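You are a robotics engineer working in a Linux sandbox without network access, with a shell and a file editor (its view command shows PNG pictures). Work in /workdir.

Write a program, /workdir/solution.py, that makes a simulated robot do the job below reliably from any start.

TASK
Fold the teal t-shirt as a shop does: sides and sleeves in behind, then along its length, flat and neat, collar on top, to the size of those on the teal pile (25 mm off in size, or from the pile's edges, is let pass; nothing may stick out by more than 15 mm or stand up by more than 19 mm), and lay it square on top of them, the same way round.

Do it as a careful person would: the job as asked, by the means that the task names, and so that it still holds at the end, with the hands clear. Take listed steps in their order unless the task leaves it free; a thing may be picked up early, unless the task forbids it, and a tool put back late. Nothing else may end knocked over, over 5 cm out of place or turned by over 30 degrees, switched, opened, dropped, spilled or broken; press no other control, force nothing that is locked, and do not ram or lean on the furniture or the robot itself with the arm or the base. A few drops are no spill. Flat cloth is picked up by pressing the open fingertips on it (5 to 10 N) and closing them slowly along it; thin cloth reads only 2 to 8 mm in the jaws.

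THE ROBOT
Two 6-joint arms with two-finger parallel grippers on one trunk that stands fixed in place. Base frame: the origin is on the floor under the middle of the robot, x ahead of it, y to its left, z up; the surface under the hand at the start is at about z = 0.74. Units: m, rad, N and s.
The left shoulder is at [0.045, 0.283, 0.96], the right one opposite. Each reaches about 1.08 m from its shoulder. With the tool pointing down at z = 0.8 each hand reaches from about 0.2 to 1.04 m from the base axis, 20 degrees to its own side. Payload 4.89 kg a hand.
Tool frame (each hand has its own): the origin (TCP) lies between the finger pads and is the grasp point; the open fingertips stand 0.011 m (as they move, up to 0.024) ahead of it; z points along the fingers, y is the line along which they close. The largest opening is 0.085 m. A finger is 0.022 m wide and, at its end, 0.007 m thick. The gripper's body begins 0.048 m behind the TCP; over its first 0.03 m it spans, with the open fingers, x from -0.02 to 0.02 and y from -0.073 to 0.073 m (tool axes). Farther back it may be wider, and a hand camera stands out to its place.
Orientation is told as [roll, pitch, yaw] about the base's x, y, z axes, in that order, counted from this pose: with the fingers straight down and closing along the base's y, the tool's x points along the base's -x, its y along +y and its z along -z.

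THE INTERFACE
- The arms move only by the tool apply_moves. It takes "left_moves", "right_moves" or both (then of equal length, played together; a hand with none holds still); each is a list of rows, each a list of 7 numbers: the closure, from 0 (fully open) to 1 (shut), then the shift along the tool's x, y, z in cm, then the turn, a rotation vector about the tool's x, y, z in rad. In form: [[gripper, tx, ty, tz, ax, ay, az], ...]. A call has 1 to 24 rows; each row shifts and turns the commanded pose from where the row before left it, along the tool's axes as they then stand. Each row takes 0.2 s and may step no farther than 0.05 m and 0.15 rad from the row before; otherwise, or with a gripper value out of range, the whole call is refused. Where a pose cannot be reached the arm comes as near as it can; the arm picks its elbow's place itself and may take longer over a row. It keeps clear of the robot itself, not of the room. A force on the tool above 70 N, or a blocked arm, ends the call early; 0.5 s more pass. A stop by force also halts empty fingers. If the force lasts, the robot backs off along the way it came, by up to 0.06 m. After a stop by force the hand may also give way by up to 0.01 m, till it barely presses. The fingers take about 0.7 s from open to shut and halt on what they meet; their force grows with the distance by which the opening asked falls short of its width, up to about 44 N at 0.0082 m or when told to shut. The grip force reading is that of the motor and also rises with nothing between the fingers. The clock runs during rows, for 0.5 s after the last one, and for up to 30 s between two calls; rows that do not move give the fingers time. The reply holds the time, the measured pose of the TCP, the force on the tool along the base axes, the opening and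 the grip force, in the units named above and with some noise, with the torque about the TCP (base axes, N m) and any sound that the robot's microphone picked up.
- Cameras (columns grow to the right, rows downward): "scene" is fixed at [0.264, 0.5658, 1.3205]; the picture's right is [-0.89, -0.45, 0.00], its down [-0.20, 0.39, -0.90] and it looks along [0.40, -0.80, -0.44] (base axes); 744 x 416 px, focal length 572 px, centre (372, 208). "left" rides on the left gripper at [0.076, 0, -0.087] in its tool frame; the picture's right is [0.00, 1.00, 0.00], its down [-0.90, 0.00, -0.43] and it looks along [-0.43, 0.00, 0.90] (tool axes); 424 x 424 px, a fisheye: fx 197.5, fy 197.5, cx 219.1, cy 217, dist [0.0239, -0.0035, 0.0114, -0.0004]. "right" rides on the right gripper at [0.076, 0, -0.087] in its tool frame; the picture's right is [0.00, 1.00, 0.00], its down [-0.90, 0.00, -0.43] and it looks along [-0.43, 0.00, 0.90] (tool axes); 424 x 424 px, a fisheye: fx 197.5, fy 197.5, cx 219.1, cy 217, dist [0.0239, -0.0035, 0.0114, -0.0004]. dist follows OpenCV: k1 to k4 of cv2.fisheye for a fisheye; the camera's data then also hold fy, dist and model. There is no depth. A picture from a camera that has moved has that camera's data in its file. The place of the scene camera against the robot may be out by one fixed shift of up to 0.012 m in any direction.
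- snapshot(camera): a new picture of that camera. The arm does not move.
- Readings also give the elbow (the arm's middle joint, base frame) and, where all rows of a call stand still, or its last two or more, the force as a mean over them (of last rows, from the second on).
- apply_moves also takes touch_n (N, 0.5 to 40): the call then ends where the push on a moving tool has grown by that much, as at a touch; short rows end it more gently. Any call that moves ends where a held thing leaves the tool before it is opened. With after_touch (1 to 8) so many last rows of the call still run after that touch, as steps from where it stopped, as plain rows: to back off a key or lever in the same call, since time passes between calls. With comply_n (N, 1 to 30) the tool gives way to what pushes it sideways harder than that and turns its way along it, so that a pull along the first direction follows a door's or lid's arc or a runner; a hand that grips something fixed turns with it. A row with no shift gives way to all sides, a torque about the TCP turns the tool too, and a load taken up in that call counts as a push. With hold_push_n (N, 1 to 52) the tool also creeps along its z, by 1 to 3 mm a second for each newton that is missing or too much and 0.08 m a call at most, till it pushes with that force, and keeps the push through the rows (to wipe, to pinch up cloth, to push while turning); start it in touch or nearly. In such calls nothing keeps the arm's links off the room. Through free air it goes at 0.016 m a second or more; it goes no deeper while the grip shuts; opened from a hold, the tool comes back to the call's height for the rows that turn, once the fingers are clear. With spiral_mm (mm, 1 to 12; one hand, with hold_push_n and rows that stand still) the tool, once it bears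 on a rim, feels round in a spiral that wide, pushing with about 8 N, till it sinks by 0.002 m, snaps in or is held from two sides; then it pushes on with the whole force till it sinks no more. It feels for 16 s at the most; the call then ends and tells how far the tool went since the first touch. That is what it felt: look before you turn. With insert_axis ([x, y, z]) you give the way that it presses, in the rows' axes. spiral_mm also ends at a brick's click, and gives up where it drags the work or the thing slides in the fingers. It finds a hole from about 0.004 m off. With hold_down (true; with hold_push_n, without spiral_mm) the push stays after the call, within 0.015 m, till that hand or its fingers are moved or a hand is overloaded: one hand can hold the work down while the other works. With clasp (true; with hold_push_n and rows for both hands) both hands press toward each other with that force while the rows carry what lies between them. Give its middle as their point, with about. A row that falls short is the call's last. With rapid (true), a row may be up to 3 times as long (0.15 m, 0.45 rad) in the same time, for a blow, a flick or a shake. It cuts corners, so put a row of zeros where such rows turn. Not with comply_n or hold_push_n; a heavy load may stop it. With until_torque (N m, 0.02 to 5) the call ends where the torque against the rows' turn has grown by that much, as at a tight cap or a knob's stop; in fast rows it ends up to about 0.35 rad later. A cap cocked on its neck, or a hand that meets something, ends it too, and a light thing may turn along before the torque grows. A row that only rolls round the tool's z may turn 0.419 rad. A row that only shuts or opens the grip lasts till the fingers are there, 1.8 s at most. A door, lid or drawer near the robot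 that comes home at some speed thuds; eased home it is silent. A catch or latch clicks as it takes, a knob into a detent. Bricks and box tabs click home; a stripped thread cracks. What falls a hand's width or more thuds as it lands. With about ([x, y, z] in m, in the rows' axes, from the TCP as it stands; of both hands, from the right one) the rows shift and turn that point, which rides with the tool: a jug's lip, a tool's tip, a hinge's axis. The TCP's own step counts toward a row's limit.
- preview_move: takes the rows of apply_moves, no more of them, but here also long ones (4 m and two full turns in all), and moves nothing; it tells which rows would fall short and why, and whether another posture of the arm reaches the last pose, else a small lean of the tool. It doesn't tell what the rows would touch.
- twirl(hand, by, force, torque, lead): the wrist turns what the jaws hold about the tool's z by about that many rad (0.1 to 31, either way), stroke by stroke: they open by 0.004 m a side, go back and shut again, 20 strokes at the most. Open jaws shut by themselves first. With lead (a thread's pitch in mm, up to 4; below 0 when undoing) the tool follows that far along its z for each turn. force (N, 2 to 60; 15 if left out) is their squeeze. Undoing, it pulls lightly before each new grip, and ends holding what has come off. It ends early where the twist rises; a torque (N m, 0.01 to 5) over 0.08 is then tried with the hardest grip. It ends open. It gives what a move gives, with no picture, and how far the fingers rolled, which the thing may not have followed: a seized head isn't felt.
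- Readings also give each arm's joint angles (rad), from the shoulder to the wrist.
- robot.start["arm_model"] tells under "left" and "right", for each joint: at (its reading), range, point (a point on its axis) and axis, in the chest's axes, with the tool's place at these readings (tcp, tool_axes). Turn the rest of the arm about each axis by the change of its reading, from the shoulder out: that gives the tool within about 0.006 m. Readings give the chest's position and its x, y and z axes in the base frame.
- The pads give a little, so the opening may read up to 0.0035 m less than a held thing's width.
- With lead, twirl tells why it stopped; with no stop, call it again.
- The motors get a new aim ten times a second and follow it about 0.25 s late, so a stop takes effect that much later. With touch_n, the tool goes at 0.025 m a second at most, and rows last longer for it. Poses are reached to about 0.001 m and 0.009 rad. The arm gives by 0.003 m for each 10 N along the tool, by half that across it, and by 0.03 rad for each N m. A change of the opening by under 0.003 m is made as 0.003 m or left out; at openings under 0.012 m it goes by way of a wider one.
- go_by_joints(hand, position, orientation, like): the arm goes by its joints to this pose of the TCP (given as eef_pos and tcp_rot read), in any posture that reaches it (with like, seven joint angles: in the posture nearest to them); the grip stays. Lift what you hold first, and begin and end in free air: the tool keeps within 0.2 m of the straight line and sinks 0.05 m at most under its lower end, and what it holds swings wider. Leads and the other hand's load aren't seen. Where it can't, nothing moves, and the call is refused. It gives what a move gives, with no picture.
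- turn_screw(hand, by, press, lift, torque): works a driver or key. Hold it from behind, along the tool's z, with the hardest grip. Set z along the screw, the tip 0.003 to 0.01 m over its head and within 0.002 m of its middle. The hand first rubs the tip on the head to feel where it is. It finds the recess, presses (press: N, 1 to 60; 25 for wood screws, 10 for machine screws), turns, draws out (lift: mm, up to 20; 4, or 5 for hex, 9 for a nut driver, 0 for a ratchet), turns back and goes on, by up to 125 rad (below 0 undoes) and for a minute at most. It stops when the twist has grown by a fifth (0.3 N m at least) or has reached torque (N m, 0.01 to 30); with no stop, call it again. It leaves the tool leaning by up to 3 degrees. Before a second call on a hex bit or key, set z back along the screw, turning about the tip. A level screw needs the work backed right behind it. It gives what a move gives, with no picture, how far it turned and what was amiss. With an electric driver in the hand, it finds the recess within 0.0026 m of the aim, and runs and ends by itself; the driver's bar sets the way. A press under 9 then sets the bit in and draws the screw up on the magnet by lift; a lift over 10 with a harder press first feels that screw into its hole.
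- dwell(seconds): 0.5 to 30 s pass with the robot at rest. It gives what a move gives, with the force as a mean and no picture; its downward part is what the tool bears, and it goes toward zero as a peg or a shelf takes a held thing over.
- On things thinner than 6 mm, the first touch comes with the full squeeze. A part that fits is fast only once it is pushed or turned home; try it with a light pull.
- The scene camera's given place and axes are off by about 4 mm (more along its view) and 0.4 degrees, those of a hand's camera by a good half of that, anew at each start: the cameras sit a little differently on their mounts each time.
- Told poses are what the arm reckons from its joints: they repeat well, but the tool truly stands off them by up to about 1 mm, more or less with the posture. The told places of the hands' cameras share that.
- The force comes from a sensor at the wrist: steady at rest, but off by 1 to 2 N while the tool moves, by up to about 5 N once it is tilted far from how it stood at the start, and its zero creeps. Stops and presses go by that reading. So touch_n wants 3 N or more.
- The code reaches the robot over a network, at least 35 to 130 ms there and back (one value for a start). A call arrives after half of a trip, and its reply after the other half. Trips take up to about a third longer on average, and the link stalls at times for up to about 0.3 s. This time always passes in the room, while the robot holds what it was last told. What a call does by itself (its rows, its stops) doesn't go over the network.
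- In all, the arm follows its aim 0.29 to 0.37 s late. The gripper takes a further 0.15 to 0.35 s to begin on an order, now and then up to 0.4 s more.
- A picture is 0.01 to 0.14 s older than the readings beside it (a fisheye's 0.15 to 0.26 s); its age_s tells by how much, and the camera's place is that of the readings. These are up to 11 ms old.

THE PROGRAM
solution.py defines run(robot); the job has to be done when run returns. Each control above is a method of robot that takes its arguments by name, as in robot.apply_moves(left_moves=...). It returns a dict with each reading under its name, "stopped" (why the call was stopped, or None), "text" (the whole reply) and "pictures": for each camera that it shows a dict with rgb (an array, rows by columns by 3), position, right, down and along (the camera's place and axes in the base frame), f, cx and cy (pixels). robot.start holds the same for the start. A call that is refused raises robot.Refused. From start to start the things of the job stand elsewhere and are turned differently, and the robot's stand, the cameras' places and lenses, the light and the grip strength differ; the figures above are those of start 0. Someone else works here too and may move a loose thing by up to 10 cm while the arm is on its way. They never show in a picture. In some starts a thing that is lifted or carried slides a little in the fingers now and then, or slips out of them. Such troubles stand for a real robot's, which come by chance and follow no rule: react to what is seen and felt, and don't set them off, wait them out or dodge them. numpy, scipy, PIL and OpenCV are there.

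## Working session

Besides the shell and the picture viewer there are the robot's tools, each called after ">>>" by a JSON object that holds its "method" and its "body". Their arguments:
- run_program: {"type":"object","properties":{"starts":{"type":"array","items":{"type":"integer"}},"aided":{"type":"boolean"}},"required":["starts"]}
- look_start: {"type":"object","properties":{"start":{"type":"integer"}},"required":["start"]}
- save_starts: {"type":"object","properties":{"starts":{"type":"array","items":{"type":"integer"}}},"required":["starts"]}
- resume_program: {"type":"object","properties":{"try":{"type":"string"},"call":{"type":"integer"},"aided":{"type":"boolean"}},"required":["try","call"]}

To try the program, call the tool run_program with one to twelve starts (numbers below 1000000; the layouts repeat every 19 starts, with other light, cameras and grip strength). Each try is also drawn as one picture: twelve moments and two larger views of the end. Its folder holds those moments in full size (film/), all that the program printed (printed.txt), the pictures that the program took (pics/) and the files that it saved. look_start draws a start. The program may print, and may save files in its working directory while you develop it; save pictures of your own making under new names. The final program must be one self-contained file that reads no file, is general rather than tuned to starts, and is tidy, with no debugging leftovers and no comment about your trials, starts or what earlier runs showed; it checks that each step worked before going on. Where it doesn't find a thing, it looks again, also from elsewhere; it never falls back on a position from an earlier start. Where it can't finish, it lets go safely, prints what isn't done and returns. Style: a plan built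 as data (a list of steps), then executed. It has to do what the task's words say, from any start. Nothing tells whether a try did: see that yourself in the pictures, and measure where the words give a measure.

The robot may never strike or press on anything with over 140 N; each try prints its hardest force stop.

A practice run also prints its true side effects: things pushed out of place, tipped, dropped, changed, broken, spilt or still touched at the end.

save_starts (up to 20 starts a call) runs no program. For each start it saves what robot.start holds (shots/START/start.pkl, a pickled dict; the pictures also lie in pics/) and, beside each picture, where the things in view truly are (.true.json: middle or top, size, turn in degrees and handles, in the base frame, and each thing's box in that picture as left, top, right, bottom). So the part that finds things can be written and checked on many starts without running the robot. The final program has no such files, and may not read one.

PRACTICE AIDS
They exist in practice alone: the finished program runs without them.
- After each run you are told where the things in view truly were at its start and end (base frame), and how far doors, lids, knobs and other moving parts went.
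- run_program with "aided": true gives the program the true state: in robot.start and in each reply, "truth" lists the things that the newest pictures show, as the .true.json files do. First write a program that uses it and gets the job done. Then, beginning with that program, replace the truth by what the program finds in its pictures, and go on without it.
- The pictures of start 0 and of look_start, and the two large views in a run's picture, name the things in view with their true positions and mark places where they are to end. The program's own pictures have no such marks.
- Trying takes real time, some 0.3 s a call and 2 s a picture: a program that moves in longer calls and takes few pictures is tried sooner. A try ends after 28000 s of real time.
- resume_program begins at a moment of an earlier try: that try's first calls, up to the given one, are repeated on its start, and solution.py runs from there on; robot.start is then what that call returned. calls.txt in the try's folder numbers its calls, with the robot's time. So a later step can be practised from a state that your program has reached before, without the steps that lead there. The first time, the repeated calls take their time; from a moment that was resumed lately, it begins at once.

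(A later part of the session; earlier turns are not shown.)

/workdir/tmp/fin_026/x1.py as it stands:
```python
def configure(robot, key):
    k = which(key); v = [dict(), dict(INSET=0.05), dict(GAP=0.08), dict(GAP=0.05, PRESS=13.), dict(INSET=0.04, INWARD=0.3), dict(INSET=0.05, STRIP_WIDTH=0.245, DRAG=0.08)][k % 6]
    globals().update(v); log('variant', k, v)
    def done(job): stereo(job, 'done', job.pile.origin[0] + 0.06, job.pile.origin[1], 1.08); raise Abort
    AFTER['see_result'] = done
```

```bash
cd /workdir; cat fin/c_sight.py
```

```text
# ---------------------------------------------------------------- sight

CELL = 0.002
MAP_CORNER, MAP_CELLS = np.array([0.16, -1.2]), (550, 760)

# The left half of the flat shirt's outline; u runs from the middle of the hem to the collar.
HEM = [(0.0, 0.0), (0.0, 0.228)]
FLANK = [(0.0, 0.228), (0.39, 0.228)]
SLEEVE = [(0.40, 0.232), (0.383, 0.28), (0.504, 0.35), (0.607, 0.2)]
SHOULDER = [(0.607, 0.2), (0.655, 0.09), (0.674, 0.072), (0.663, 0.03), (0.662, 0.0)]
SHIRT_LENGTH = 0.674
LOGO_AT = 0.463


def outline(left=(), right=()):
    """Points and outward normals along left-hand lines, and along the mirror images of others."""
    points, normals = [], []
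    for side, lines in ((1.0, left), (-1.0, right)):
        for line in map(np.array, lines):
            for a, b in zip(line, line[1:]):
                count = int(np.ceil(norm(b - a) / 0.015))
                points.extend((a + np.outer((np.arange(count) + 0.5) / count, b - a)) * [1.0, side])
                normals.extend([left_of(unit(b - a)) * [1.0, side]] * count)
    return np.array(points), np.array(normals)


def box_outline(size):
    u, v = size / 2
    half = [(-u, 0.0), (-u, v), (u, v), (u, 0.0)]
    return outline([half], [half])


def pile_outline():
    u, v = PILE_SIZE / 2 - (0.002, 0.006)
    collar = u - 0.008
    half = [(-u, 0.0), (-u, v), (collar - 0.037, v)] + [(collar - SHIRT_LENGTH + a, b) for a, b in SHOULDER[1:]]
    return outline([half], [half])


def cells_of(xy):
    return np.rint((xy - MAP_CORNER) / CELL).astype(int)


def points_of(mask):
    return MAP_CORNER + CELL * np.argwhere(mask)


MAP_POINTS = points_of(np.ones(MAP_CELLS, bool))


def blurred(image, width):
    return cv2.GaussianBlur(image.astype(np.float32), (0, 0), width)


def is_teal(colours):
    r, g, b = cv2.split(blurred(colours, 0.8))
    return (r < 0.76 * np.minimum(g, b)) & (g > 25) & (np.abs(g - b) < 0.3 * g)


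def locate(image, shape, guesses, shift, turn, band):
    """The frame, within shift and turn of a guess, in which the outline best parts high cells from low ones.

    Also tells how well it does, from 0 to 1.  An edge counts if it is within about `band` of the outline.
    """
    values = blurred(image, band / CELL / 2).ravel()
    points, normals = shape
    stride = np.array([MAP_CELLS[1], 1])

    def search(guess, shift, turn, step):
        count, size = int(np.ceil(shift / step)), max(1, round(step / CELL))
        moves = size * np.mgrid[-count:count + 1, -count:count + 1].reshape(2, -1).T
        pivot, best = points.mean(0), (-1.0, guess)
        for angle in guess.angle + np.linspace(-turn, turn, 2 * int(np.ceil(turn * 0.2 / step)) + 1):
            frame = Frame(Frame(guess.xy(pivot), angle).xy(-pivot), angle)
            inner, outer = (values.take((moves @ stride)[:, None] + cells_of(frame.xy(points + out * normals)) @ stride,
                                        mode="clip") for out in (-band, band))
            scores = (inner - outer).mean(1)
            if scores.max() > best[0]:
                best = float(scores.max()), Frame(frame.origin + CELL * moves[scores.argmax()], angle)
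        return best

    step = CELL * max(2, round(0.7 * band / CELL))
    rough = max((search(guess, shift, turn, step) for guess in guesses), key=lambda found: found[0],
                default=(0.0, None))[1]
    return (None, 0.0) if rough is None else search(rough, step, step / 0.2, CELL)[::-1]


def blobs(mask, least=0.01):
    """The connected parts of a mask that cover at least that many square metres, filled, the largest first."""
    contours, _ = cv2.findContours(mask.astype(np.uint8), cv2.RETR_EXTERNAL, cv2.CHAIN_APPROX_NONE)
    contours = sorted((c for c in contours if cv2.contourArea(c) * CELL ** 2 > least), key=cv2.contourArea)
    return [cv2.drawContours(np.zeros(MAP_CELLS, np.uint8), [c], 0, 1, -1) > 0 for c in contours[::-1]]


def interior(mask):
    return points_of(cv2.distanceTransform(mask.astype(np.uint8), cv2.DIST_L2, 5) * CELL > 0.025)


def covered_by(frame, size):
    return np.all(np.abs(frame.uv(MAP_POINTS)) < np.asarray(size) / 2, axis=1).reshape(MAP_CELLS)


class View:
    """A picture of a hand's fisheye camera, read as a map of the table at any height."""

    def __init__(self, picture):
        self.picture = picture

    def sample(self, points):
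        """The colours that the camera saw toward a grid of points."""
        p = self.picture
        rays = (points - p["position"]).astype(np.float32)
        x, y, z = (rays @ np.asarray(p[axis], np.float32) for axis in ("right", "down", "along"))
        radius = np.hypot(x, y) + 1e-9
        off_axis = np.arctan2(radius, z)
        bent = off_axis * np.polyval(np.float32([*p["dist"][::-1], 1.0]), off_axis ** 2) / radius
        columns, rows = p["cx"] + p["f"] * bent * x, p["cy"] + p["fy"] * bent * y
        return cv2.remap(p["rgb"], np.float32(columns), np.float32(rows), cv2.INTER_CUBIC).astype(np.float32)

    def colours(self, z):
        return self.sample(np.column_stack([MAP_POINTS, np.full(len(MAP_POINTS), z)]).reshape(*MAP_CELLS, 3))

    def teal(self, z):
        return is_teal(self.colours(z))

    def basket(self, angle):
        r, g, b = cv2.split(blurred(self.colours(BASKET_TOP), 0.8))
        hulls = np.zeros(MAP_CELLS, np.uint8)
        guesses = []
        for blob in blobs((r > 1.5 * g) & (r > 2.1 * b) & (r > 45), 0.008):
            cv2.fillConvexPoly(hulls, cv2.convexHull(cv2.findNonZero(blob.astype(np.uint8))), 1)
            points = points_of(blob)
            guesses.append(Frame((points.min(0) + points.max(0)) / 2, angle))
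        frame, score = locate(hulls, box_outline(BASKET_SIZE), guesses, 0.06, 1.0, 0.008)
        return frame if score > 0.4 else None

    def pile(self, last, top):
        teal = blobs(self.teal(top - 0.004), 0.04)
        guesses = [Frame(points_of(blob).mean(0), 0.0) for blob in teal] + ([last] if last else [])
        frame, score = locate(sum(teal, np.zeros(MAP_CELLS)), pile_outline(), guesses, 0.05, 0.8, 0.012)
        return frame if score > 0.45 else None

    def shirt(self, pile):
        teal = self.teal(TABLE + 0.007) & ~covered_by(pile, TRAY_SIZE + 0.02)
        return next((Cloth(blob, teal) for blob in blobs(teal) if points_of(blob)[:, 0].max() > TABLE_NEAR), None)

    def weave(self, points):
        """The fine pattern of the teal cloth toward a grid of points, and where there is such cloth."""
        colours = self.sample(points)
        cloth = cv2.morphologyEx(is_teal(colours).astype(np.uint8), cv2.MORPH_CLOSE, np.ones((21, 21)))
        inner = cv2.erode(cloth, np.ones((5, 5))).astype(np.float32)

        def mean(image, width):
            return blurred(image * inner, width) / (blurred(inner, width) + 1e-4)

        light = np.log(colours.mean(2) + 5)
        pattern = (mean(light, 0.6) - mean(light, 2.5)) * inner
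        return pattern / np.sqrt(mean(pattern ** 2, 2.5) + 1e-5), cloth


def relief(views, pile):
    """Places in the pile's frame and the height of the cloth over the pile there: where the views' weaves agree."""
    uv = np.stack(np.mgrid[-0.23:0.23:0.0012, -0.19:0.19:0.0012], axis=-1)
    xy, heights, scores = pile.xy(uv), np.arange(-0.009, 0.075, 0.0015), []
    for height in heights:
        points = np.dstack([xy, np.full(xy.shape[:2], PILE_TOP + height)])
        patterns, cloths = zip(*(view.weave(points) for view in views))
        agreement = np.mean([a * b for a, b in combinations(patterns, 2)], axis=0)
        scores.append(blurred(agreement, 3.5) * np.min(cloths, axis=0))
    best = cv2.medianBlur(np.argmax(scores, axis=0).astype(np.uint8), 11)
    sure = np.take_along_axis(np.array(scores), best[None], axis=0)[0] > 0.2
    return uv[sure], heights[best[sure]]


def faults_of(views, pile):
    """What is amiss with the shirt on the pile, by three views from above, the second from over its middle."""
    teal = [blob for blob in blobs(views[1].teal(PILE_TOP + 0.015)) if blob[tuple(cells_of(pile.origin))]]
    uv, heights = relief(views, pile)
    if not teal or (heights > 0.01).sum() < 10000:
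        return ["it is not seen there"]
    outer = pile.uv(points_of(teal[0]))
    beyond = np.array([-outer.min(0), outer.max(0)]) - PILE_SIZE / 2
    short = PILE_SIZE / 2 - np.percentile(uv[heights > 0.01], (1, 99), axis=0) * [[-1.0], [1.0]] - 0.011
    short[1, 0] -= 0.025
    level, top = np.percentile(heights, (50, 99))
    checks = [(beyond.max() < 0.022 and short.max() < 0.022, "an edge is off the pile's edge"),
              (beyond.sum(0).max() < 0.023 and short.sum(0).max() < 0.023, "its size is not the pile's"),
              (top - level < 0.017, "a part stands up")]
    return [fault for fine, fault in checks if not fine]


class Cloth:
    """The shirt as one view shows it on the table."""

    def __init__(self, mask, teal):
        self.mask = mask
        self.points = points_of(mask)
        self.centre = self.points.mean(0)
        self.print = points_of(mask & ~teal)

    def corner(self, rank, near=None):
        """The point on the table that ranks highest, and the way from it into the cloth."""
        usable = (self.points[:, 0] > TABLE_NEAR + 0.005) & (self.points[:, 1] < TABLE_LEFT - 0.005)
        if near is not None:
            usable &= norm(self.points - near) < 0.1
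        points = self.points[usable]
        expect(len(points) > 12, "a corner of the shirt is missing")
        point = points[np.argsort(-rank(points))[:12]].mean(0)
        return point, unit(points[norm(points - point) < 0.05].mean(0) - point)

    def span(self, frame, axis, offset):
        """From where to where the cloth covers the line that runs along one axis of the frame at this offset."""
        uv = frame.uv(self.points)
        along = uv[np.abs(uv[:, 1 - axis] - offset) < 0.004, axis]
        expect(len(along), "the shirt is not where it should be")
        return along.min(), along.max()

    def edge(self, frame, weights, offsets):
        """The straight line along the frame's u that fits a mix of the right and the left edge, and its misfit."""
        across = np.array([self.span(frame, 1, offset) for offset in offsets]) @ weights
        slope, start = np.polyfit(offsets, across, 1)
        return Frame(frame.xy((0.0, start)), frame.angle + np.arctan(slope)), np.ptp(across - slope * offsets)

    def shows_logo(self, frame):
        return np.all(np.abs(frame.uv(self.print) - (LOGO_AT, 0.0)) < (0.07, 0.12), axis=1).sum() * CELL ** 2 > 0.0008

    def find(self, shape, angle, turn, shift=0.14):
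        """Where a part of the shirt's outline lies, and how well it fits."""
        guess = Frame(self.centre - 0.36 * heading(angle), angle)
        return locate(self.mask, shape, [guess], shift, turn, 0.02)
```

```bash
cd /workdir; head -c 29000 fin/d_job.py
```

```text
# ---------------------------------------------------------------- the job

STRIP_WIDTH = 0.262
COLLAR_PART = 0.372
TRAY_ASIDE = Frame((0.5, -0.86), 0.0)
BASKET_GRIP = (-0.05, -0.108)
BASKET_TURNED = Frame((1.018, -0.45), -np.pi / 2)
BASKET_ASIDE = Frame((1.018, -0.78), -np.pi / 2)
LEFT_AWAY = To((0.5, 0.4, 1.09), OPEN, 0.0)
RIGHT_AWAY = To((0.62, -0.5, 1.1), OPEN, 0.0)
OVER_TABLE = To((0.68, -0.2, 1.23), OPEN, 0.0, (0.15, 0.0), True)
OVER_STRIP = To((0.85, -0.22, 1.17), OPEN, 0.0)
OTHER_VIEWS = [To((0.62, y, 1.2), OPEN, 0.0) for y in (-0.45, -0.75, -0.1)]
MOST_FOLDS = 3

DRAG = 0.15
INSETS = (0.055, 0.07)
GAP = 0.08
TENSION = 0.005


class Job:
    """The steps of the plan, and what they have seen so far."""

    def __init__(self, robot):
        self.rig = Rig(robot)
        self.left, self.right = (self.rig.arms[name] for name in HANDS)
        self.basket = self.basket_home = self.pile = self.pile_home = None
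        self.cloth = self.frame = self.grips = None
        self.face_up = self.on_pile = False
        self.folds = 0

    @property
    def pile_top(self):
        return PILE_TOP + 0.025 * self.on_pile

    @property
    def tray_is_aside(self):
        return self.pile.near(TRAY_ASIDE, 0.05, 0.2)

    @property
    def basket_is_aside(self):
        return self.basket.near(BASKET_ASIDE, 0.05, 0.25)

    # ------------------------------------------------------------ looking

    def search(self, find, what, first):
        """Looks from the first place and then from others till `find` gets something from the view."""
        for place in [first] + OTHER_VIEWS:
            leg = {"right": place} if self.rig.holds("left") else {"right": place, "left": LEFT_AWAY}
            found = find(self.rig.look("right", leg))
            if found:
                return found
        raise Setback(f"I cannot find the {what}")

    def see_pile(self):
        above = To(at(self.pile.origin + (0.1, 0.0), 1.12), OPEN, 0.0) if self.pile else OTHER_VIEWS[1]
        self.pile = self.search(lambda view: view.pile(self.pile, self.pile_top), "teal pile", above)

    def see_basket(self, place):
        angle = self.basket.angle if self.basket else 0.0
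        self.basket = self.search(lambda view: view.basket(angle), "basket", place)

    def see_cloth(self, place=OVER_TABLE):
        self.cloth = self.search(lambda view: view.shirt(self.pile), "shirt", place)
        return self.cloth

    def survey(self):
        self.see_basket(OTHER_VIEWS[0])
        self.see_pile()

    # ------------------------------------------------------------ tray and basket

    def push_tray(self, goal):
        """One push with both open fingertips on the tray's edge, as far toward the goal as they can steer it."""
        miss = self.pile.uv(goal.origin)
        axis = int(np.argmax(np.abs(miss)))
        forward = np.sign(miss[axis]) * self.pile.axes[axis]
        behind, beside, length = TRAY_SIZE[axis] / 2, TRAY_SIZE[1 - axis] / 2, abs(miss[axis])
        sideways = np.clip((goal.origin - self.pile.origin) @ left_of(forward), -0.3 * length, 0.3 * length)
        turn = np.clip(wrap(goal.angle - self.pile.angle), -1.5 * length, 1.5 * length)
        offset = np.clip(-(behind * sideways + 0.137 ** 2 * turn) / length, 0.06 - beside, beside - 0.06)
        start = Frame(self.pile.origin, angle_of(forward))
        end = Frame(start.xy((length, sideways)), start.angle + turn)
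        yaw = start.angle if abs(start.angle) < 2.3 else wrap(start.angle + np.pi)

        def hand(frame, back, z):
            tip, turned = at(frame.xy((-behind - back, offset)), z), yaw + frame.angle - start.angle
            lean = self.right.lean_for(tip, turned, 0.15 * np.cos(yaw - start.angle))
            return {"right": To(tip, OPEN, turned, lean * heading(turned), z < 0.84)}

        if self.pile_home is None:
            pile = self.rig.look("right", hand(start, 0.04, 0.92)).pile(self.pile, self.pile_top)
            if pile and not pile.near(self.pile, 0.025, 0.15):
                return
        self.rig.move(hand(start, 0.04, 0.92), hand(start, 0.04, self.pile_top + 0.01) | {"step": 0.07})
        if self.rig.play(hand(start, 0.04, TABLE + 0.004) | {"step": 0.02}, touch_n=6.0):
            self.rig.play(hand(start, 0.011, TABLE + 0.004), hand(end, 0.011, TABLE + 0.004) | {"step": 0.035})
            self.pile_home = self.pile_home or self.pile
            self.pile = Frame(end.origin, self.pile.angle + turn)
        back = at(-0.012 * heading(end.angle), 0.0)
        self.rig.move({"right": self.right.shifted(back)}, {"right": self.right.shifted(back + 0.15 * UP)})

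    def slide_tray(self, goal, tolerance):
        for _ in range(6):
            if np.all(np.abs(goal.uv(self.pile.origin)) < tolerance) and self.pile.near(goal, 1.0, 0.12):
                return
            self.push_tray(goal)
            self.see_pile()
        raise Setback("the tray would not slide to its place")

    def move_basket(self, *way):
        """Takes the basket by a wall and slides it through these frames."""
        def hand(frame, z, gap=None, step=0.09):
            return {"right": To(at(frame.xy(BASKET_GRIP), z), gap, frame.angle), "step": step}

        self.see_basket(hand(self.basket, 0.99, OPEN)["right"])
        self.rig.move(hand(self.basket, 0.92, 0.045), hand(self.basket, BASKET_TOP + 0.008))
        self.rig.move(hand(self.basket, BASKET_TOP - 0.015, step=0.02), touch_n=6.0)
        self.rig.move(hand(self.basket, 0.79), {"right": To(gap=0.0)})
        expect(self.rig.holds("right"), "the hand missed the basket's wall")
        self.basket_home = self.basket_home or self.basket
        legs = [hand(frame, 0.79) for frame in (self.basket, *way)]
        self.basket = way[-1]
        self.rig.move(*legs, hand(self.basket, 0.786))
        self.rig.move({"right": To(gap=0.045)}, hand(self.basket, 0.9))
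        self.see_basket(hand(self.basket, 0.99, OPEN)["right"])
        expect(self.basket.near(way[-1], 0.03, 0.2), "the basket is not where it should be")

    def clear_tray(self):
        self.slide_tray(TRAY_ASIDE, (0.013, 0.025))

    def clear_basket(self):
        if not self.basket_is_aside:
            self.move_basket(*([] if self.basket.near(BASKET_ASIDE, 0.2, 0.5) else [BASKET_TURNED]), BASKET_ASIDE)

    def fetch_tray(self):
        self.see_pile()
        nearest = self.cloth.points[:, 0].min() - TRAY_SIZE[0] / 2
        if self.tray_is_aside and self.pile.origin[0] > nearest - 0.012:
            self.slide_tray(Frame((nearest - 0.025, self.pile.origin[1]), 0.0), (0.012, 0.05))
        self.slide_tray(Frame((min(nearest - 0.02, 0.515), -0.06), 0.0), (0.04, 0.04))

    def return_tray(self):
        self.see_pile()
        self.slide_tray(self.pile_home, (0.02, 0.02))

    def return_basket(self):
        self.move_basket(*([BASKET_TURNED] if self.basket.near(BASKET_ASIDE, 0.2, 0.5) else []), self.basket_home)

    # ------------------------------------------------------------ from the heap to the flat shirt

    def grab_from_basket(self):
        """Takes a handful from the top of the heap; tells whether the shirt was in the basket."""
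        for z in (0.845, 0.815, 0.785):
            above = To(at(self.basket.xy((0.04, 0.0)), 1.03), OPEN, 0.0)
            view = self.rig.look("left", {"left": above, "right": RIGHT_AWAY})
            self.basket = view.basket(self.basket.angle) or self.basket
            inside = interior(view.teal(0.85) & covered_by(self.basket, BASKET_SIZE - 0.04))
            if not len(inside):
                return False
            point = inside[np.argmin(norm(inside - self.basket.xy((-0.043, 0.012))))]
            self.rig.move({"left": To(at(point, 0.95))}, {"left": To(at(point, z)), "step": 0.05},
                          {"left": To(gap=0.0)})
            if self.rig.holds("left"):
                return True
        raise Setback("the hand took no cloth from the basket")

    def grab_from_table(self):
        """Pinches the shirt where it was left: beside the pile, or else on it."""
        cloth = self.rig.look("right", {"right": OVER_TABLE, "left": LEFT_AWAY}).shirt(self.pile)
        if cloth or not self.folds:
            inside = interior((cloth or self.see_cloth()).mask & covered_by(Frame((0.75, -0.3), 0.0), (0.7, 0.8)))
            expect(len(inside), "the shirt lies out of reach")
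            point, floor = inside[np.argmin(norm(inside - (0.6, -0.05)))], TABLE
        else:
            point, floor = self.pile.xy((0.03, 0.0)), PILE_TOP
        self.rig.move({"right": RIGHT_AWAY, "left": To(at(point, 1.0))})
        self.rig.pinch({"left": (point, [self.left.level(point, (0.0, 1.0))])}, floor=floor, feel=True)

    def lift_shirt(self):
        """Hangs the shirt from the left hand, unless it lies on a table that is already clear."""
        if not self.rig.holds("left"):
            if self.tray_is_aside and self.basket_is_aside:
                return
            if self.basket_is_aside or not self.grab_from_basket():
                self.grab_from_table()
        tip = self.left.tip
        self.face_up = self.on_pile = False
        self.rig.carry({"left": To(at(tip, max(tip[2], 1.08)))}, {"left": To((0.58, 0.0, 1.48), yaw=0.0)},
                       {"left": To((0.56, 0.1 if self.tray_is_aside else 0.45, 1.48))})

    def pinch_corners(self, corners):
        self.rig.pinch({name: (point + 0.013 * inward, [self.rig.arms[name].level(point, inward)])
                        for name, (point, inward) in corners.items()}, feel=len(corners) == 1)

    def trail(self, holder, *legs):
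        """Draws the hanging shirt over the table and takes its trailing tip with the other hand."""
        other = OTHER[holder]
        cloth = self.rig.look(other, *legs).shirt(self.pile)
        expect(cloth and self.rig.holds(holder), "the hand lost the shirt")
        hand = self.rig.arms[holder].tip[:2]
        self.pinch_corners({other: cloth.corner(lambda p: norm(p - hand) * ((p[:, 1] - hand[1]) * SIDE[other] > 0.05))})

    def take_tip(self):
        """Of a lying shirt, takes a tip from which it will come to lie face up."""
        if self.rig.holds("left"):
            self.trail("left", {"left": To((0.6, -0.3, 1.33)), "right": To((0.68, -0.65, 1.09), OPEN, 0.0)},
                       {"left": To((0.6, 0.15, 0.856)), "step": 0.09}, {"right": To((0.68, -0.3, 1.04))})
        else:
            side = (-0.3, -1.0) if self.face_up else (0.0, 1.0)
            self.pinch_corners({"right": self.see_cloth().corner(lambda p: p @ side - (norm(p - self.right.base[:2]) > 1))})
        self.face_up = False

    def take_opposite_tip(self):
        tip = self.right.tip
        self.rig.move({"left": To(gap=OPEN), "right": To(at(tip, 0.78))})
        self.trail("right", {"left": To((0.55, 0.35, 1.04), OPEN, 0.0), "right": To(at(tip, 1.08), yaw=0.3)},
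                   {"right": To((0.62, -0.08, 1.555))}, {"right": To(), "rows": 2},
                   {"right": To((0.6, -0.6, 1.03)), "step": 0.09}, {"left": To((0.68, -0.02, 1.04))})

    def hold_up(self, centre, z, width, ease):
        """Lifts the shirt with both hands and draws it taut between them."""
        bar = Bar(self.rig)
        bar.width, bar.twist = min(bar.width, width), dict.fromkeys(HANDS, 0.0)
        self.rig.carry({name: To(arm.tip + 0.1 * UP) for name, arm in self.rig.arms.items()},
                       bar.to(centre, z, step=0.13))
        bar.stretch(width + 0.13 - bar.width, ease)
        return bar

    def spread(self, width):
        bar = self.hold_up((0.62, -0.26), 1.34, width, 0.015)
        self.rig.carry(bar.to((0.955, -0.26), 1.32, step=0.13), bar.to((0.44, -0.26), 0.766, step=0.09))
        self.rig.let_go()

    def spread_by_tips(self):
        self.spread(0.62)

    def see_sleeves(self):
        cloth = self.see_cloth()
        fits = {name: cloth.find(outline(**{name: [SLEEVE, SHOULDER], OTHER[name]: [SHOULDER]}), -0.65 * SIDE[name], 0.45)
                for name in HANDS}
        free = max(HANDS, key=lambda name: fits[name][1])
        frame, score = fits[free]
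        expect(score > 0.72, "no sleeve lies free")
        outward = np.array([0.22, SIDE[free]]) @ frame.axes
        self.grips = {free: cloth.corner(lambda p: p @ outward, frame.xy(np.multiply(SLEEVE[2], (1.0, SIDE[free])))),
                      OTHER[free]: cloth.corner(lambda p: p @ (-0.3, -SIDE[free]))}

    def spread_by_sleeves(self):
        self.pinch_corners(self.grips)
        self.spread(0.58)

    def see_hem(self):
        cloth = self.see_cloth()
        lines = [HEM, [HEM[1], (0.25, HEM[1][1])]]
        frame, score = cloth.find(outline(lines, lines), np.pi, 0.4)
        expect(score > 0.62, "the hem does not lie free")
        self.grips = {name: cloth.corner(lambda p: frame.uv(p) @ (-1.0, -SIDE[name]),
                                         frame.xy((0.0, -SIDE[name] * HEM[1][1]))) for name in HANDS}

    def lay_flat(self):
        """Hangs the shirt by its hem in front of the table and draws it up over the edge, which smooths it."""
        self.pinch_corners(self.grips)
        bar = self.hold_up((0.6, -0.19), 1.42, 0.41, 0.02)
        self.rig.carry(*(bar.to((x, -0.19), z, step=step) for x, z, step in
                         ((0.34, 1.41, 0.1), (0.35, 1.08, 0.1), (0.6, 0.88, 0.07), (0.93, 0.78, 0.07), (1.025, 0.756, 0.05))))
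        self.rig.let_go()

    def see_flat(self):
        lines = [HEM, FLANK, SHOULDER]
        frame, score = self.see_cloth().find(outline(lines, lines), np.pi, 0.4)
        self.face_up = self.cloth.shows_logo(frame)
        expect(self.face_up, "the shirt does not lie face up")
        expect(score > 0.76, "the shirt does not lie flat")
        self.frame = self.cloth.edge(frame, (0.5, 0.5), np.arange(0.08, 0.35, 0.01))[0]

    # ------------------------------------------------------------ folding

    def tuck_first_side(self):
        """Lifts the shirt along a fold, turns it collar to the left and draws it up over the table's edge, side under."""
        v_hem, v_shoulder = np.array([0.014, 0.024]) - STRIP_WIDTH / 2
        far = self.frame.xy((self.cloth.span(self.frame, 0, v_hem)[0] + 0.02, v_hem))
        near = self.frame.xy((self.cloth.span(self.frame, 0, v_shoulder)[1] - 0.016, v_shoulder))
        near[0] = max(near[0], TABLE_NEAR + 0.008)
        across = wrap(self.frame.angle - np.pi / 2)
        self.rig.pinch({"right": (far, [self.right.level(far, self.frame.axes[1])]),
                        "left": (near, [(across, -lean) for lean in (0.3, 0.45, 0.6)])}, gap=0.045)
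        bar, y = Bar(self.rig), -0.225
        self.rig.carry(bar.to(bar.centre, 0.79, bar.angle, keep=1.0, step=0.03),
                       bar.to((0.68, -0.12), 0.93, 1.42, keep=1.0), bar.to((0.66, -0.2), 1.1, 1.1, keep=1.0, step=0.07),
                       bar.to((0.6, -0.22), 1.25, 0.7, keep=0.5, step=0.07), bar.to((0.44, y), 1.28, 0.1, step=0.08),
                       *(bar.to((x, y), z, step=step) for x, z, step in
                         ((0.345, 1.27, 0.08), (0.35, 1.04, 0.08), (0.6, 0.9, 0.07), (0.945, 0.79, 0.06), (0.985, 0.757, 0.02))))
        self.rig.let_go()

    def see_first_side(self):
        cloth = self.see_cloth(OVER_STRIP)
        along = Frame((0.0, cloth.centre[1]), np.pi / 2)
        self.frame, misfit = cloth.edge(along, (1.0, 0.0), np.arange(-0.28, 0.21, 0.02))
        expect(misfit < 0.025 and self.frame.near(Frame((0.995, cloth.centre[1]), np.pi / 2), 0.06, 0.15),
               "the first side is not folded straight")

    def tuck_second_side(self):
        """Lifts the other fold over the first, so that the side hangs down, and lays it back on that side."""
        v = STRIP_WIDTH - 0.01
        hem, shoulder = self.cloth.span(self.frame, 0, v)
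        angle = self.frame.angle - np.pi / 2
        self.rig.pinch({"left": (self.frame.xy((shoulder - 0.018, v)), [(angle - np.pi / 2, 0.0)]),
                        "right": (self.frame.xy((hem + 0.02, v)), [(angle + np.pi / 2, 0.0)])}, gap=0.045)
        bar = Bar(self.rig)
        line, width, legs = Frame(bar.centre, bar.angle), bar.width, []
        for ahead, z, lean, taut, step in ((0.02, 0.78, 0.0, 0.01, 0.03), (0.19, 0.96, 0.0, 0.02, 0.05),
                                           (0.21, 0.98, 0.0, 0.02, 0.05), (0.19, 0.96, 0.0, 0.02, 0.05),
                                           (0.02, 0.785, 0.2, 0.02, 0.04), (-0.005, 0.757, 0.35, 0.008, 0.02)):
            bar.width = width + taut
            legs.append(bar.to(line.xy((ahead, 0.0)), z, line.angle, lean, step=step))
        self.rig.carry(*legs)
        self.rig.let_go()

    def see_strip(self):
        cloth = self.see_cloth(OVER_STRIP)
        offsets = np.arange(-0.26, 0.27, 0.02)
        self.frame = cloth.edge(Frame(cloth.centre, np.pi / 2), (0.5, 0.5), offsets)[0]
        widths = np.array([np.ptp(cloth.span(self.frame, 1, offset)) for offset in offsets])
        expect(np.all(np.abs(widths - STRIP_WIDTH) < 0.028), "the sides are not folded to the pile's width")

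    def pinch_across(self):
        """Pinches the strip through both tucked sides, so that they stay in when it hangs."""
        u = self.frame.uv(self.cloth.points)[:, 0].max() - COLLAR_PART
        edges = np.array(self.cloth.span(self.frame, 1, u))
        for share in (1.0, 0.85):
            if self.rig.holds("left"):
                self.rig.let_go()
            far, near = (self.frame.xy((u, v)) for v in edges + share * np.multiply(INSETS, (1.0, -1.0)))
            yaw = min(self.frame.angle + np.pi / 2, self.right.bearing(far) + 2.85)
            ways = [(way, self.left.lean_for(near, way, 0.45)) for way in (-0.15, -0.3, -0.45, -0.6, -0.75)]
            if share == 1.0:
                self.rig.move({"right": To(at(far, 0.98), GAP, np.pi / 2)})
            self.rig.pinch({"right": (far, [(yaw, self.right.lean_for(far, yaw))]), "left": (near, ways)}, GAP, 10.0)
            if all(self.rig.holds(name, 0.005) for name in HANDS):
                return

    def pile_legs(self, bar):
        pile, edge, v = self.pile, PILE_SIZE[0] / 2, (INSETS[0] - INSETS[1]) / 2
        lifting = [bar.to(bar.centre, 0.8, bar.angle, keep=1.0, step=0.03),
                   bar.to(bar.centre + (-0.01, 0.02), 1.0, bar.angle - 0.1, keep=1.0),
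                   bar.to(bar.centre + (-0.01, 0.06), 1.15, bar.angle - 0.4, keep=1.0),
                   bar.to(pile.xy((edge + 0.15, -0.06)), 1.15, 0.55, keep=1.0, inward=0.05),
                   bar.to(pile.xy((edge + DRAG, v)), 1.15, pile.angle, keep=1.0, inward=0.1)]
        path = ((DRAG / 2 - 0.08, 1.03, 0.04), (-0.27, 0.86, 0.04), (0.005 + GAP / 2 - 2 * edge, PILE_TOP + 0.022, 0.025))
        return lifting + [bar.to(pile.xy((edge + ahead, v)), z, pile.angle, keep=1.0, inward=0.1, step=step)
                          for ahead, z, step in path]

    def fold_onto_pile(self):
        """Lifts the strip across its length and lays it on the pile, with the lower part under the collar part."""
        self.pinch_across()
        self.folds += 1
        bar = Bar(self.rig)
        bar.width += TENSION
        self.rig.carry(*self.pile_legs(bar))
        self.rig.let_go(at(-0.03 * self.pile.axes[0], 0.008))
        self.on_pile = True

    def see_result(self):
        """Measures the folded shirt against the pile: its edges, its size, and how far it stands up."""
        views = [self.rig.look("right", {"left": LEFT_AWAY, "right": To(at(self.pile.xy(uv), 1.08), OPEN, 0.0)})
                 for uv in ((0.03, -0.08), (0.09, 0.0), (0.03, 0.08))]
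        faults = faults_of(views, self.pile)
        expect(not faults or self.folds >= MOST_FOLDS, " and ".join(faults))
        if faults:
            print("Not done: the shirt lies on the pile, but", " and ".join(faults))

    # ------------------------------------------------------------ ending

    def let_go(self, keep_hanging=False):
        """Puts down what the hands hold and lifts them clear; a shirt that hangs from the left hand may be kept."""
        rig = self.rig
        hanging = next((name for name in HANDS if rig.holds(name) and rig.arms[name].tip[2] > 0.9), None)
        for name in HANDS:
            if name != hanging:
                tip = rig.arms[name].tip
                rig.play({name: To(gap=0.045)}, {name: To(at(tip, max(tip[2], 0.95))), "step": 0.05})
        if hanging:
            rig.play({"right": RIGHT_AWAY} if hanging == "left" else {"left": LEFT_AWAY})
        if hanging == "right" or hanging and not keep_hanging:
            x = 0.65 if self.tray_is_aside else 0.8
            rig.play({hanging: To((0.6, -0.15, 1.5), yaw=0.0)}, {hanging: To((x, -0.15, 1.35))},
                     {hanging: To((x, -0.15, 0.83)), "step": 0.08})
            rig.play({hanging: To(gap=OPEN)}, {hanging: To((x, -0.15, 1.0))})

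    def clear_hands(self):
        self.rig.move({"left": LEFT_AWAY, "right": OTHER_VIEWS[0]})


# ---------------------------------------------------------------- the plan

# When a step fails, the hands let go and the plan goes on from the step `back_to`.
Step = namedtuple("Step", "what do back_to")

PLAN = [
    Step("find the basket and the pile", Job.survey, Job.survey),
    Step("slide the tray aside", Job.clear_tray, Job.survey),
    Step("lift the shirt", Job.lift_shirt, Job.survey),
    Step("keep the tray aside", Job.clear_tray, Job.lift_shirt),
    Step("slide the basket aside", Job.clear_basket, Job.lift_shirt),
    Step("take a tip of the shirt", Job.take_tip, Job.lift_shirt),
    Step("take the opposite tip", Job.take_opposite_tip, Job.lift_shirt),
    Step("spread the shirt by these tips", Job.spread_by_tips, Job.lift_shirt),
    Step("find the sleeves", Job.see_sleeves, Job.lift_shirt),
    Step("spread the shirt by its sleeves", Job.spread_by_sleeves, Job.see_sleeves),
    Step("find the hem", Job.see_hem, Job.lift_shirt),
    Step("lay the shirt flat", Job.lay_flat, Job.see_hem),
    Step("make sure that it lies flat and face up", Job.see_flat, Job.lift_shirt),
    Step("fold the first side and sleeve in behind", Job.tuck_first_side, Job.see_flat),
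    Step("make sure of the first side", Job.see_first_side, Job.lift_shirt),
    Step("fold the second side and sleeve in behind", Job.tuck_second_side, Job.see_first_side),
    Step("make sure of the width", Job.see_strip, Job.lift_shirt),
    Step("bring the pile near", Job.fetch_tray, Job.see_strip),
    Step("fold the shirt along its length onto the pile", Job.fold_onto_pile, Job.see_strip),
    Step("make sure that it lies neat and square on the pile", Job.see_result, Job.lift_shirt),
    Step("put the tray back", Job.return_tray, Job.return_tray),
    Step("put the basket back", Job.return_basket, Job.return_basket),
    Step("take the hands clear", Job.clear_hands, Job.clear_hands),
]
MOST_SETBACKS = 10


def run(robot):
    job = Job(robot)
    order = [step.do for step in PLAN]
    index = setbacks = 0
    while index < len(PLAN):
        step = PLAN[index]
        try:
            step.do(job)
            index += 1
        except (Setback, robot.Refused) as trouble:
            print(f"Could not {step.what}: {trouble}.")
            setbacks += 1
            job.let_go(keep_hanging=setbacks <= MOST_SETBACKS)
            if setbacks > MOST_SETBACKS:
                print("Not done:", "; ".join(step.what for step in PLAN[index:]))
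                return
            index = order.index(Job.lift_shirt if job.rig.holds("left") else step.back_to)
```

```bash
cd /workdir; tail -c +29001 fin/d_job.py; echo ------; cat fin/dev.py; echo -----; cat fin/x1.py
```

```text
------

# ================================================================ development only
import pickle, time, traceback
T0 = time.time(); DEV = dict(tag='', limit=340)
def log(*a):
    with open('log.txt', 'a') as f: print('[%d]' % (time.time() - T0), *a, file=f)
def rnd(v): return [round(float(x), 3) for x in v]
class Abort(Exception): pass
_play = Rig.play
def play(self, *legs, **options):
    t0 = self.reading['time_s']; ok = _play(self, *legs, **options); r = self.reading
    log('%5.1f dt %.1f' % (r['time_s'], r['time_s'] - t0), *[(h[0], rnd(self.arms[h].tip), r[h + '_force'], r[h + '_finger_gap']) for h in HANDS if any(h in l for l in legs)],
        '' if ok else 'NOT ARRIVED ' + str([l[:150] for l in r['text'].split('\n') if 'reach' in l or 'stopped' in l]))
    return ok
Rig.play = play
_look = Rig.look
def look(self, name, *legs):
    v = _look(self, name, *legs); r = DEV['snap']; T = {}
    for x in r.get('truth', []):
        if x['name'] not in T or x.get('top_z', 0) > T[x['name']].get('top_z', 0): T[x['name']] = x
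    t = T.get('teal t-shirt', {})
    with open('shots.pkl', 'ab') as f: pickle.dump((DEV['tag'], v.picture, T, {h: (a.pos, a.gap) for h, a in self.arms.items()}), f)
    log('  SNAP', DEV['tag'], name, t.get('own_corners'), t.get('neck'), t.get('top_z')); DEV['truth'] = T
    return v
Rig.look = look
_reaches = Rig.reaches
def reaches(self, *legs):
    ok = _reaches(self, *legs)
    if not ok: log('  preview refused')
    return ok
Rig.reaches = reaches
_find = Cloth.find
def find(self, *a, **k):
    f, s = _find(self, *a, **k); log('  fit %.2f' % s, rnd(f.origin), round(f.angle, 2)); return f, s
Cloth.find = find
_edge = Cloth.edge
def edge(self, *a, **k):
    f, s = _edge(self, *a, **k); log('  edge misfit %.3f' % s, rnd(f.origin), round(f.angle, 3)); return f, s
Cloth.edge = edge
_relief = relief
def relief(views, pile):
    uv, h = _relief(views, pile); log('  relief', rnd(np.percentile(h, [50, 95, 99]))); return uv, h
def stereo(job, tag, x, y, z):
    keep = DEV['tag']; DEV['tag'] = 'st_' + tag
    for dx, dy in ((-0.03, -0.08), (0.03, 0), (-0.03, 0.08)): job.rig.look('right', dict(right=To((x + dx, y + dy, z), OPEN, 0.), left=LEFT_AWAY))
    DEV['tag'] = keep
def fr(f): return f and rnd([*f.origin, f.angle])
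AFTER = {}
def wrapped(step):
    def do(job):
        DEV['tag'] = step.do.__name__; log('STEP', DEV['tag'], job.rig.reading['time_s'])
        if job.rig.reading['time_s'] - DEV['t0'] > DEV['limit']: raise Abort
        try: step.do(job)
        except Setback as e: log('SETBACK', e); raise
        finally:
            if 'tray' in DEV['tag'] or 'basket' in DEV['tag'] or 'result' in DEV['tag']:
                log('  seen pile', fr(job.pile), 'basket', fr(job.basket), 'truth', [(k[:6], x['centre'], x.get('yaw')) for k, x in DEV.get('truth', {}).items() if k in ('uniform tray', 'folded teal t-shirt', 'laundry basket')])
            if DEV['tag'] == 'see_strip':
                try: log('  widths', rnd([np.ptp(job.cloth.span(job.frame, 1, o)) for o in np.arange(-0.26, 0.27, 0.04)]))
                except Exception: pass
        AFTER.get(step.do.__name__, lambda job: None)(job)
    do.__name__ = step.do.__name__
    return do
_run = run
def run(robot):
    global PLAN, MOST_SETBACKS
    MOST_SETBACKS = 4; DEV['t0'] = robot.start['time_s']
    bx = [t['centre'] for t in robot.start.get('truth', []) if t['name'] == 'laundry basket']
    key = tuple(round(v * 100) for v in robot.start['left_eef_pos'][:2] + robot.start['right_eef_pos'][:2])
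    configure(robot, key)
    class Proxy:
        def __getattr__(s, n): return getattr(real, n)
        def snapshot(s, **k): DEV['snap'] = real.snapshot(**k); return DEV['snap']
    real = robot; robot = Proxy()
    table = {s.do: wrapped(s) for s in PLAN}
    PLAN = [Step(s.what, table[s.do], table.get(s.back_to, table[s.do])) for s in PLAN]
    try: _run(robot)
    except Abort: log('ABORT'); print('aborted')
    except Exception: log(traceback.format_exc()); print(traceback.format_exc()[-400:])
STARTS = [(63,22,57,-22),(54,25,57,-33),(56,21,58,-31),(61,29,51,-23),(54,14,66,-36),(54,14,63,-36),(53,17,51,-23),(59,15,65,-28),(54,16,69,-41),(53,17,51,-23),(58,23,63,-32),(62,19,68,-39),(56,25,52,-21),(54,15,53,-19),(58,14,61,-35),(61,18,66,-38),(57,19,61,-21),(62,30,63,-34),(60,28,59,-23)]
def which(key): return int(np.argmin(norm(np.array(STARTS) - key)))
-----
def pats(job):
    rig, pile = job.rig, job.pile
    for side in (1, -1):
        legs = []
        for u in (-0.135, -0.045, 0.045, 0.12):
            p = pile.xy((u, side * 0.122)); y = pile.angle - side * np.pi / 2
            legs += [dict(right=To(at(p, 0.85), 0.04, y)), dict(right=To(at(p, PILE_TOP + 0.011), 0.04, y), step=0.03), dict(right=To(), rows=2), dict(right=To(at(p, 0.85), 0.04, y))]
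        rig.play(dict(right=To(at(pile.xy((-0.135, side * 0.122)), 0.9), 0.04, y)), *legs)
    p = pile.xy((0.07, 0.0))
    rig.play(dict(right=To(at(p, 0.87), 0.04, pile.angle)), dict(right=To(at(p, PILE_TOP + 0.013), 0.04, pile.angle), step=0.03), dict(right=To(), rows=2), dict(right=To(at(p, 0.87), 0.04, pile.angle)))
def configure(robot, key):
    global MOST_FOLDS
    k = which(key)
    v = [dict(), dict(INSETS=(0.05, 0.065)), dict(INSETS=(0.06, 0.072)), dict(INSETS=(0.05, 0.07), TENSION=0.011), dict(GAP=0.07, DRAG=0.08), dict(GAP=0.085, STRIP_WIDTH=0.27)][k % 6]
    globals().update(v); log('variant', k, v); MOST_FOLDS = 1; DEV['limit'] = 400
    def home(job):
        stereo(job, 'home', job.pile.origin[0] + 0.06, job.pile.origin[1], 1.08); pats(job)
        stereo(job, 'pat', job.pile.origin[0] + 0.06, job.pile.origin[1], 1.08)
    AFTER['return_tray'] = home
    if k % 6 == 4:
        def again(job):
            def stop(job): raise Abort
            AFTER['take_tip'] = stop; raise Setback('forced')
        AFTER['see_result'] = again
```

```bash
cd /workdir; cat s2.py; cat t5.py; cat g.py; ls runs | tail -20; python3 s2.py 029 see_result,pat . 6
```

```text
import sys,glob; from w import *
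def teal(o):
    r,g,b=cv2.split(cv2.GaussianBlur(o.astype('f4'),(0,0),0.8)); return (r<0.8*np.minimum(g,b))&(g>25)
def sweep(pics,box,res,zs,s=3.0):
    C=[]
    for z in zs:
        G=[];M=1
        for p in pics:
            o=ortho(p,z,*box,res); m=cv2.morphologyEx(teal(o).astype('u1'),cv2.MORPH_CLOSE,np.ones((21,21))); 
            k=cv2.erode(m,np.ones((5,5))).astype('f4'); g=np.log(o.astype('f4').mean(2)+5)
            bl=lambda a,sg: cv2.GaussianBlur(a*k,(0,0),sg)/(cv2.GaussianBlur(k,(0,0),sg)+1e-4)
            g=(bl(g,0.6)-bl(g,2.5))*k; G.append(g/np.sqrt(bl(g*g,2.5)+1e-5)); M=M*m
        C.append(cv2.GaussianBlur(sum(G[i]*G[j] for i in range(len(G)) for j in range(i)),(0,0),s)*M)
    C=np.array(C); return cv2.medianBlur(zs[C.argmax(0)].astype('f4'),5), C.max(0)/3
if __name__=='__main__':
  run=sys.argv[1]; ims=[]
  for d in sorted(glob.glob(f'runs/{run}_start*'),key=lambda s:int(s.split('start')[1])):
    k=d.split('start')[1]
    if len(sys.argv)>3 and sys.argv[3]!='.' and k not in sys.argv[3].split(','): continue
    for tag in sys.argv[2].split(','):
      S=get(d[5:],tag if tag.startswith('see') else 'st_'+tag)
      for i in range(0,len(S)-2,3):
        pics=[p for p,_ in S[i:i+3]]; T=S[i+1][1]; q=T.get('teal t-shirt'); c=np.array(q['centre'][:2]) if q else np.array(pics[1]['position'][:2])
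        box=(c[0]-0.215,c[0]+0.235,c[1]-0.19,c[1]+0.19); res=0.0012; z0=0.783
        H,Q=sweep(pics,box,res,np.arange(0.775,0.845,0.0015)); m=Q>0.2
        cm=cv2.applyColorMap(np.clip((H-z0)/0.05*255,0,255).astype('u1'),cv2.COLORMAP_JET)[:,:,::-1]*m[...,None]
        cm=lab(cm,'0-50 med %.0f p95 %.0f p99 %.0f'%tuple(1000*(np.percentile(H[m],[50,95,99])-z0)))
        o=ortho(pics[1],z0+0.02,*box,res); f=o.astype('f4'); mu=np.median(f[teal(o)],0); o=np.clip((f-mu)*2.2+mu*150/mu[1],0,255).astype('u1')
        o=lab(o,k+' '+tag+(' top %.0f'%(1000*(q['top_z']-z0)) if q else ''))
        px=lambda c:(int((box[3]-c[1])/res),int((box[1]-c[0])/res))
        if q:
            for j,c in enumerate(q['own_corners']+[q['neck']]): cv2.putText(o,'hHsSn'[j],(px(c)[0]-4,px(c)[1]+4),0,0.45,(255,255,0) if j<2 else (255,0,255),1)
        P=next((t['folded teal t-shirt'] for _,t in S[i:i+3] if 'folded teal t-shirt' in t and t['folded teal t-shirt']['centre'][2]>0.76),None)
        if P:
            a=np.radians(P['yaw']+90); R=np.array([[np.cos(a),np.sin(a)],[-np.sin(a),np.cos(a)]]); B=np.array([px(np.array(P['centre'][:2])+np.array(s)*(0.186,0.143)@R) for s in ((1,1),(1,-1),(-1,-1),(-1,1))])
            for im in (o,cm): cv2.polylines(im,[B],True,(255,0,0),1)
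        ims+=[o,cm]
  tile(ims,int(sys.argv[4]) if len(sys.argv)>4 else 4)
import sys,glob,time; sys.path.insert(0,'tmp'); from w import *; import vis as V
for d in sorted(sum((glob.glob(f'runs/{r}_start*') for r in sys.argv[1].split(',')),[])):
    S=(get(d[5:],'st_done') or get(d[5:],'see_result'))
    L=[(p,T) for t,p,T,_ in load(d) if t=='fetch_tray']
    if not L: continue
    P=L[-1][1]['folded teal t-shirt']; pile=V.View(L[-1][0]).pile(V.Frame(P['centre'],0.),V.PILE_TOP); print(d,'pile err',(1000*(pile.origin-P['centre'][:2])).round())
    for i in range(0,len(S)-2,3):
        views=[V.View(p) for p,_ in S[i:i+3]]; q=S[i+1][1]['teal t-shirt']; t=time.time()
        uv,h=V.relief(views,pile); dt=time.time()-t
        blob=next(b for b in V.blobs(views[1].teal(V.PILE_TOP+0.015)) if b[tuple(V.cells_of(pile.origin))]); s=pile.uv(V.points_of(blob))
        hi=uv[h>0.01]
        print('   top %.0f'%(1000*(q['top_z']-0.783)),'h',(1000*np.percentile(h,[50,95,99,99.7])).round(1),'sure %.2f'%(len(h)*0.0012**2/V.PILE_SIZE.prod()),'sil',(1000*(s.min(0)+V.PILE_SIZE/2)).round(),(1000*(s.max(0)-V.PILE_SIZE/2)).round(),
              'rel',(1000*(np.percentile(hi,1,axis=0)+V.PILE_SIZE/2)).round(),(1000*(np.percentile(hi,99,axis=0)-V.PILE_SIZE/2)).round(),'%.1fs'%dt)
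"""g.py RUN tags [starts] : grid of orthos, one row per start"""
import sys,glob; from w import *
run=sys.argv[1]; tags=sys.argv[2].split(','); ims=[]; cols=int(sys.argv[4]) if len(sys.argv)>4 else 6
for d in sorted(glob.glob(f'runs/{run}_start*'),key=lambda s:int(s.split('start')[1])):
    k=d.split('start')[1]
    if len(sys.argv)>3 and sys.argv[3]!='.' and k not in sys.argv[3].split(','): continue
    for t,p,T,_ in load(d):
        if t in tags:
            box=(0.3,1.12,-0.66,0.2); res=0.0027; o=lab(ortho(p,0.748,*box,res),k+' '+t.replace('see_','')); q=T.get('teal t-shirt')
            if q:
                for j,c in enumerate(q['own_corners']+[q['neck']]): cv2.putText(o,'hHsSn'[j],(int((box[3]-c[1])/res)-4,int((box[1]-c[0])/res)+4),0,0.45,(255,255,0) if j<2 else (255,0,255),1)
            ims.append(o)
tile(ims,cols)
023_start2
023_start3
023_start4
023_start5
024_start0
025_start0
026_start0
026_start1
026_start2
026_start3
026_start4
026_start5
027_start26
028_start26
029_start26
029_start27
029_start29
029_start30
029_start31
029_start34
```

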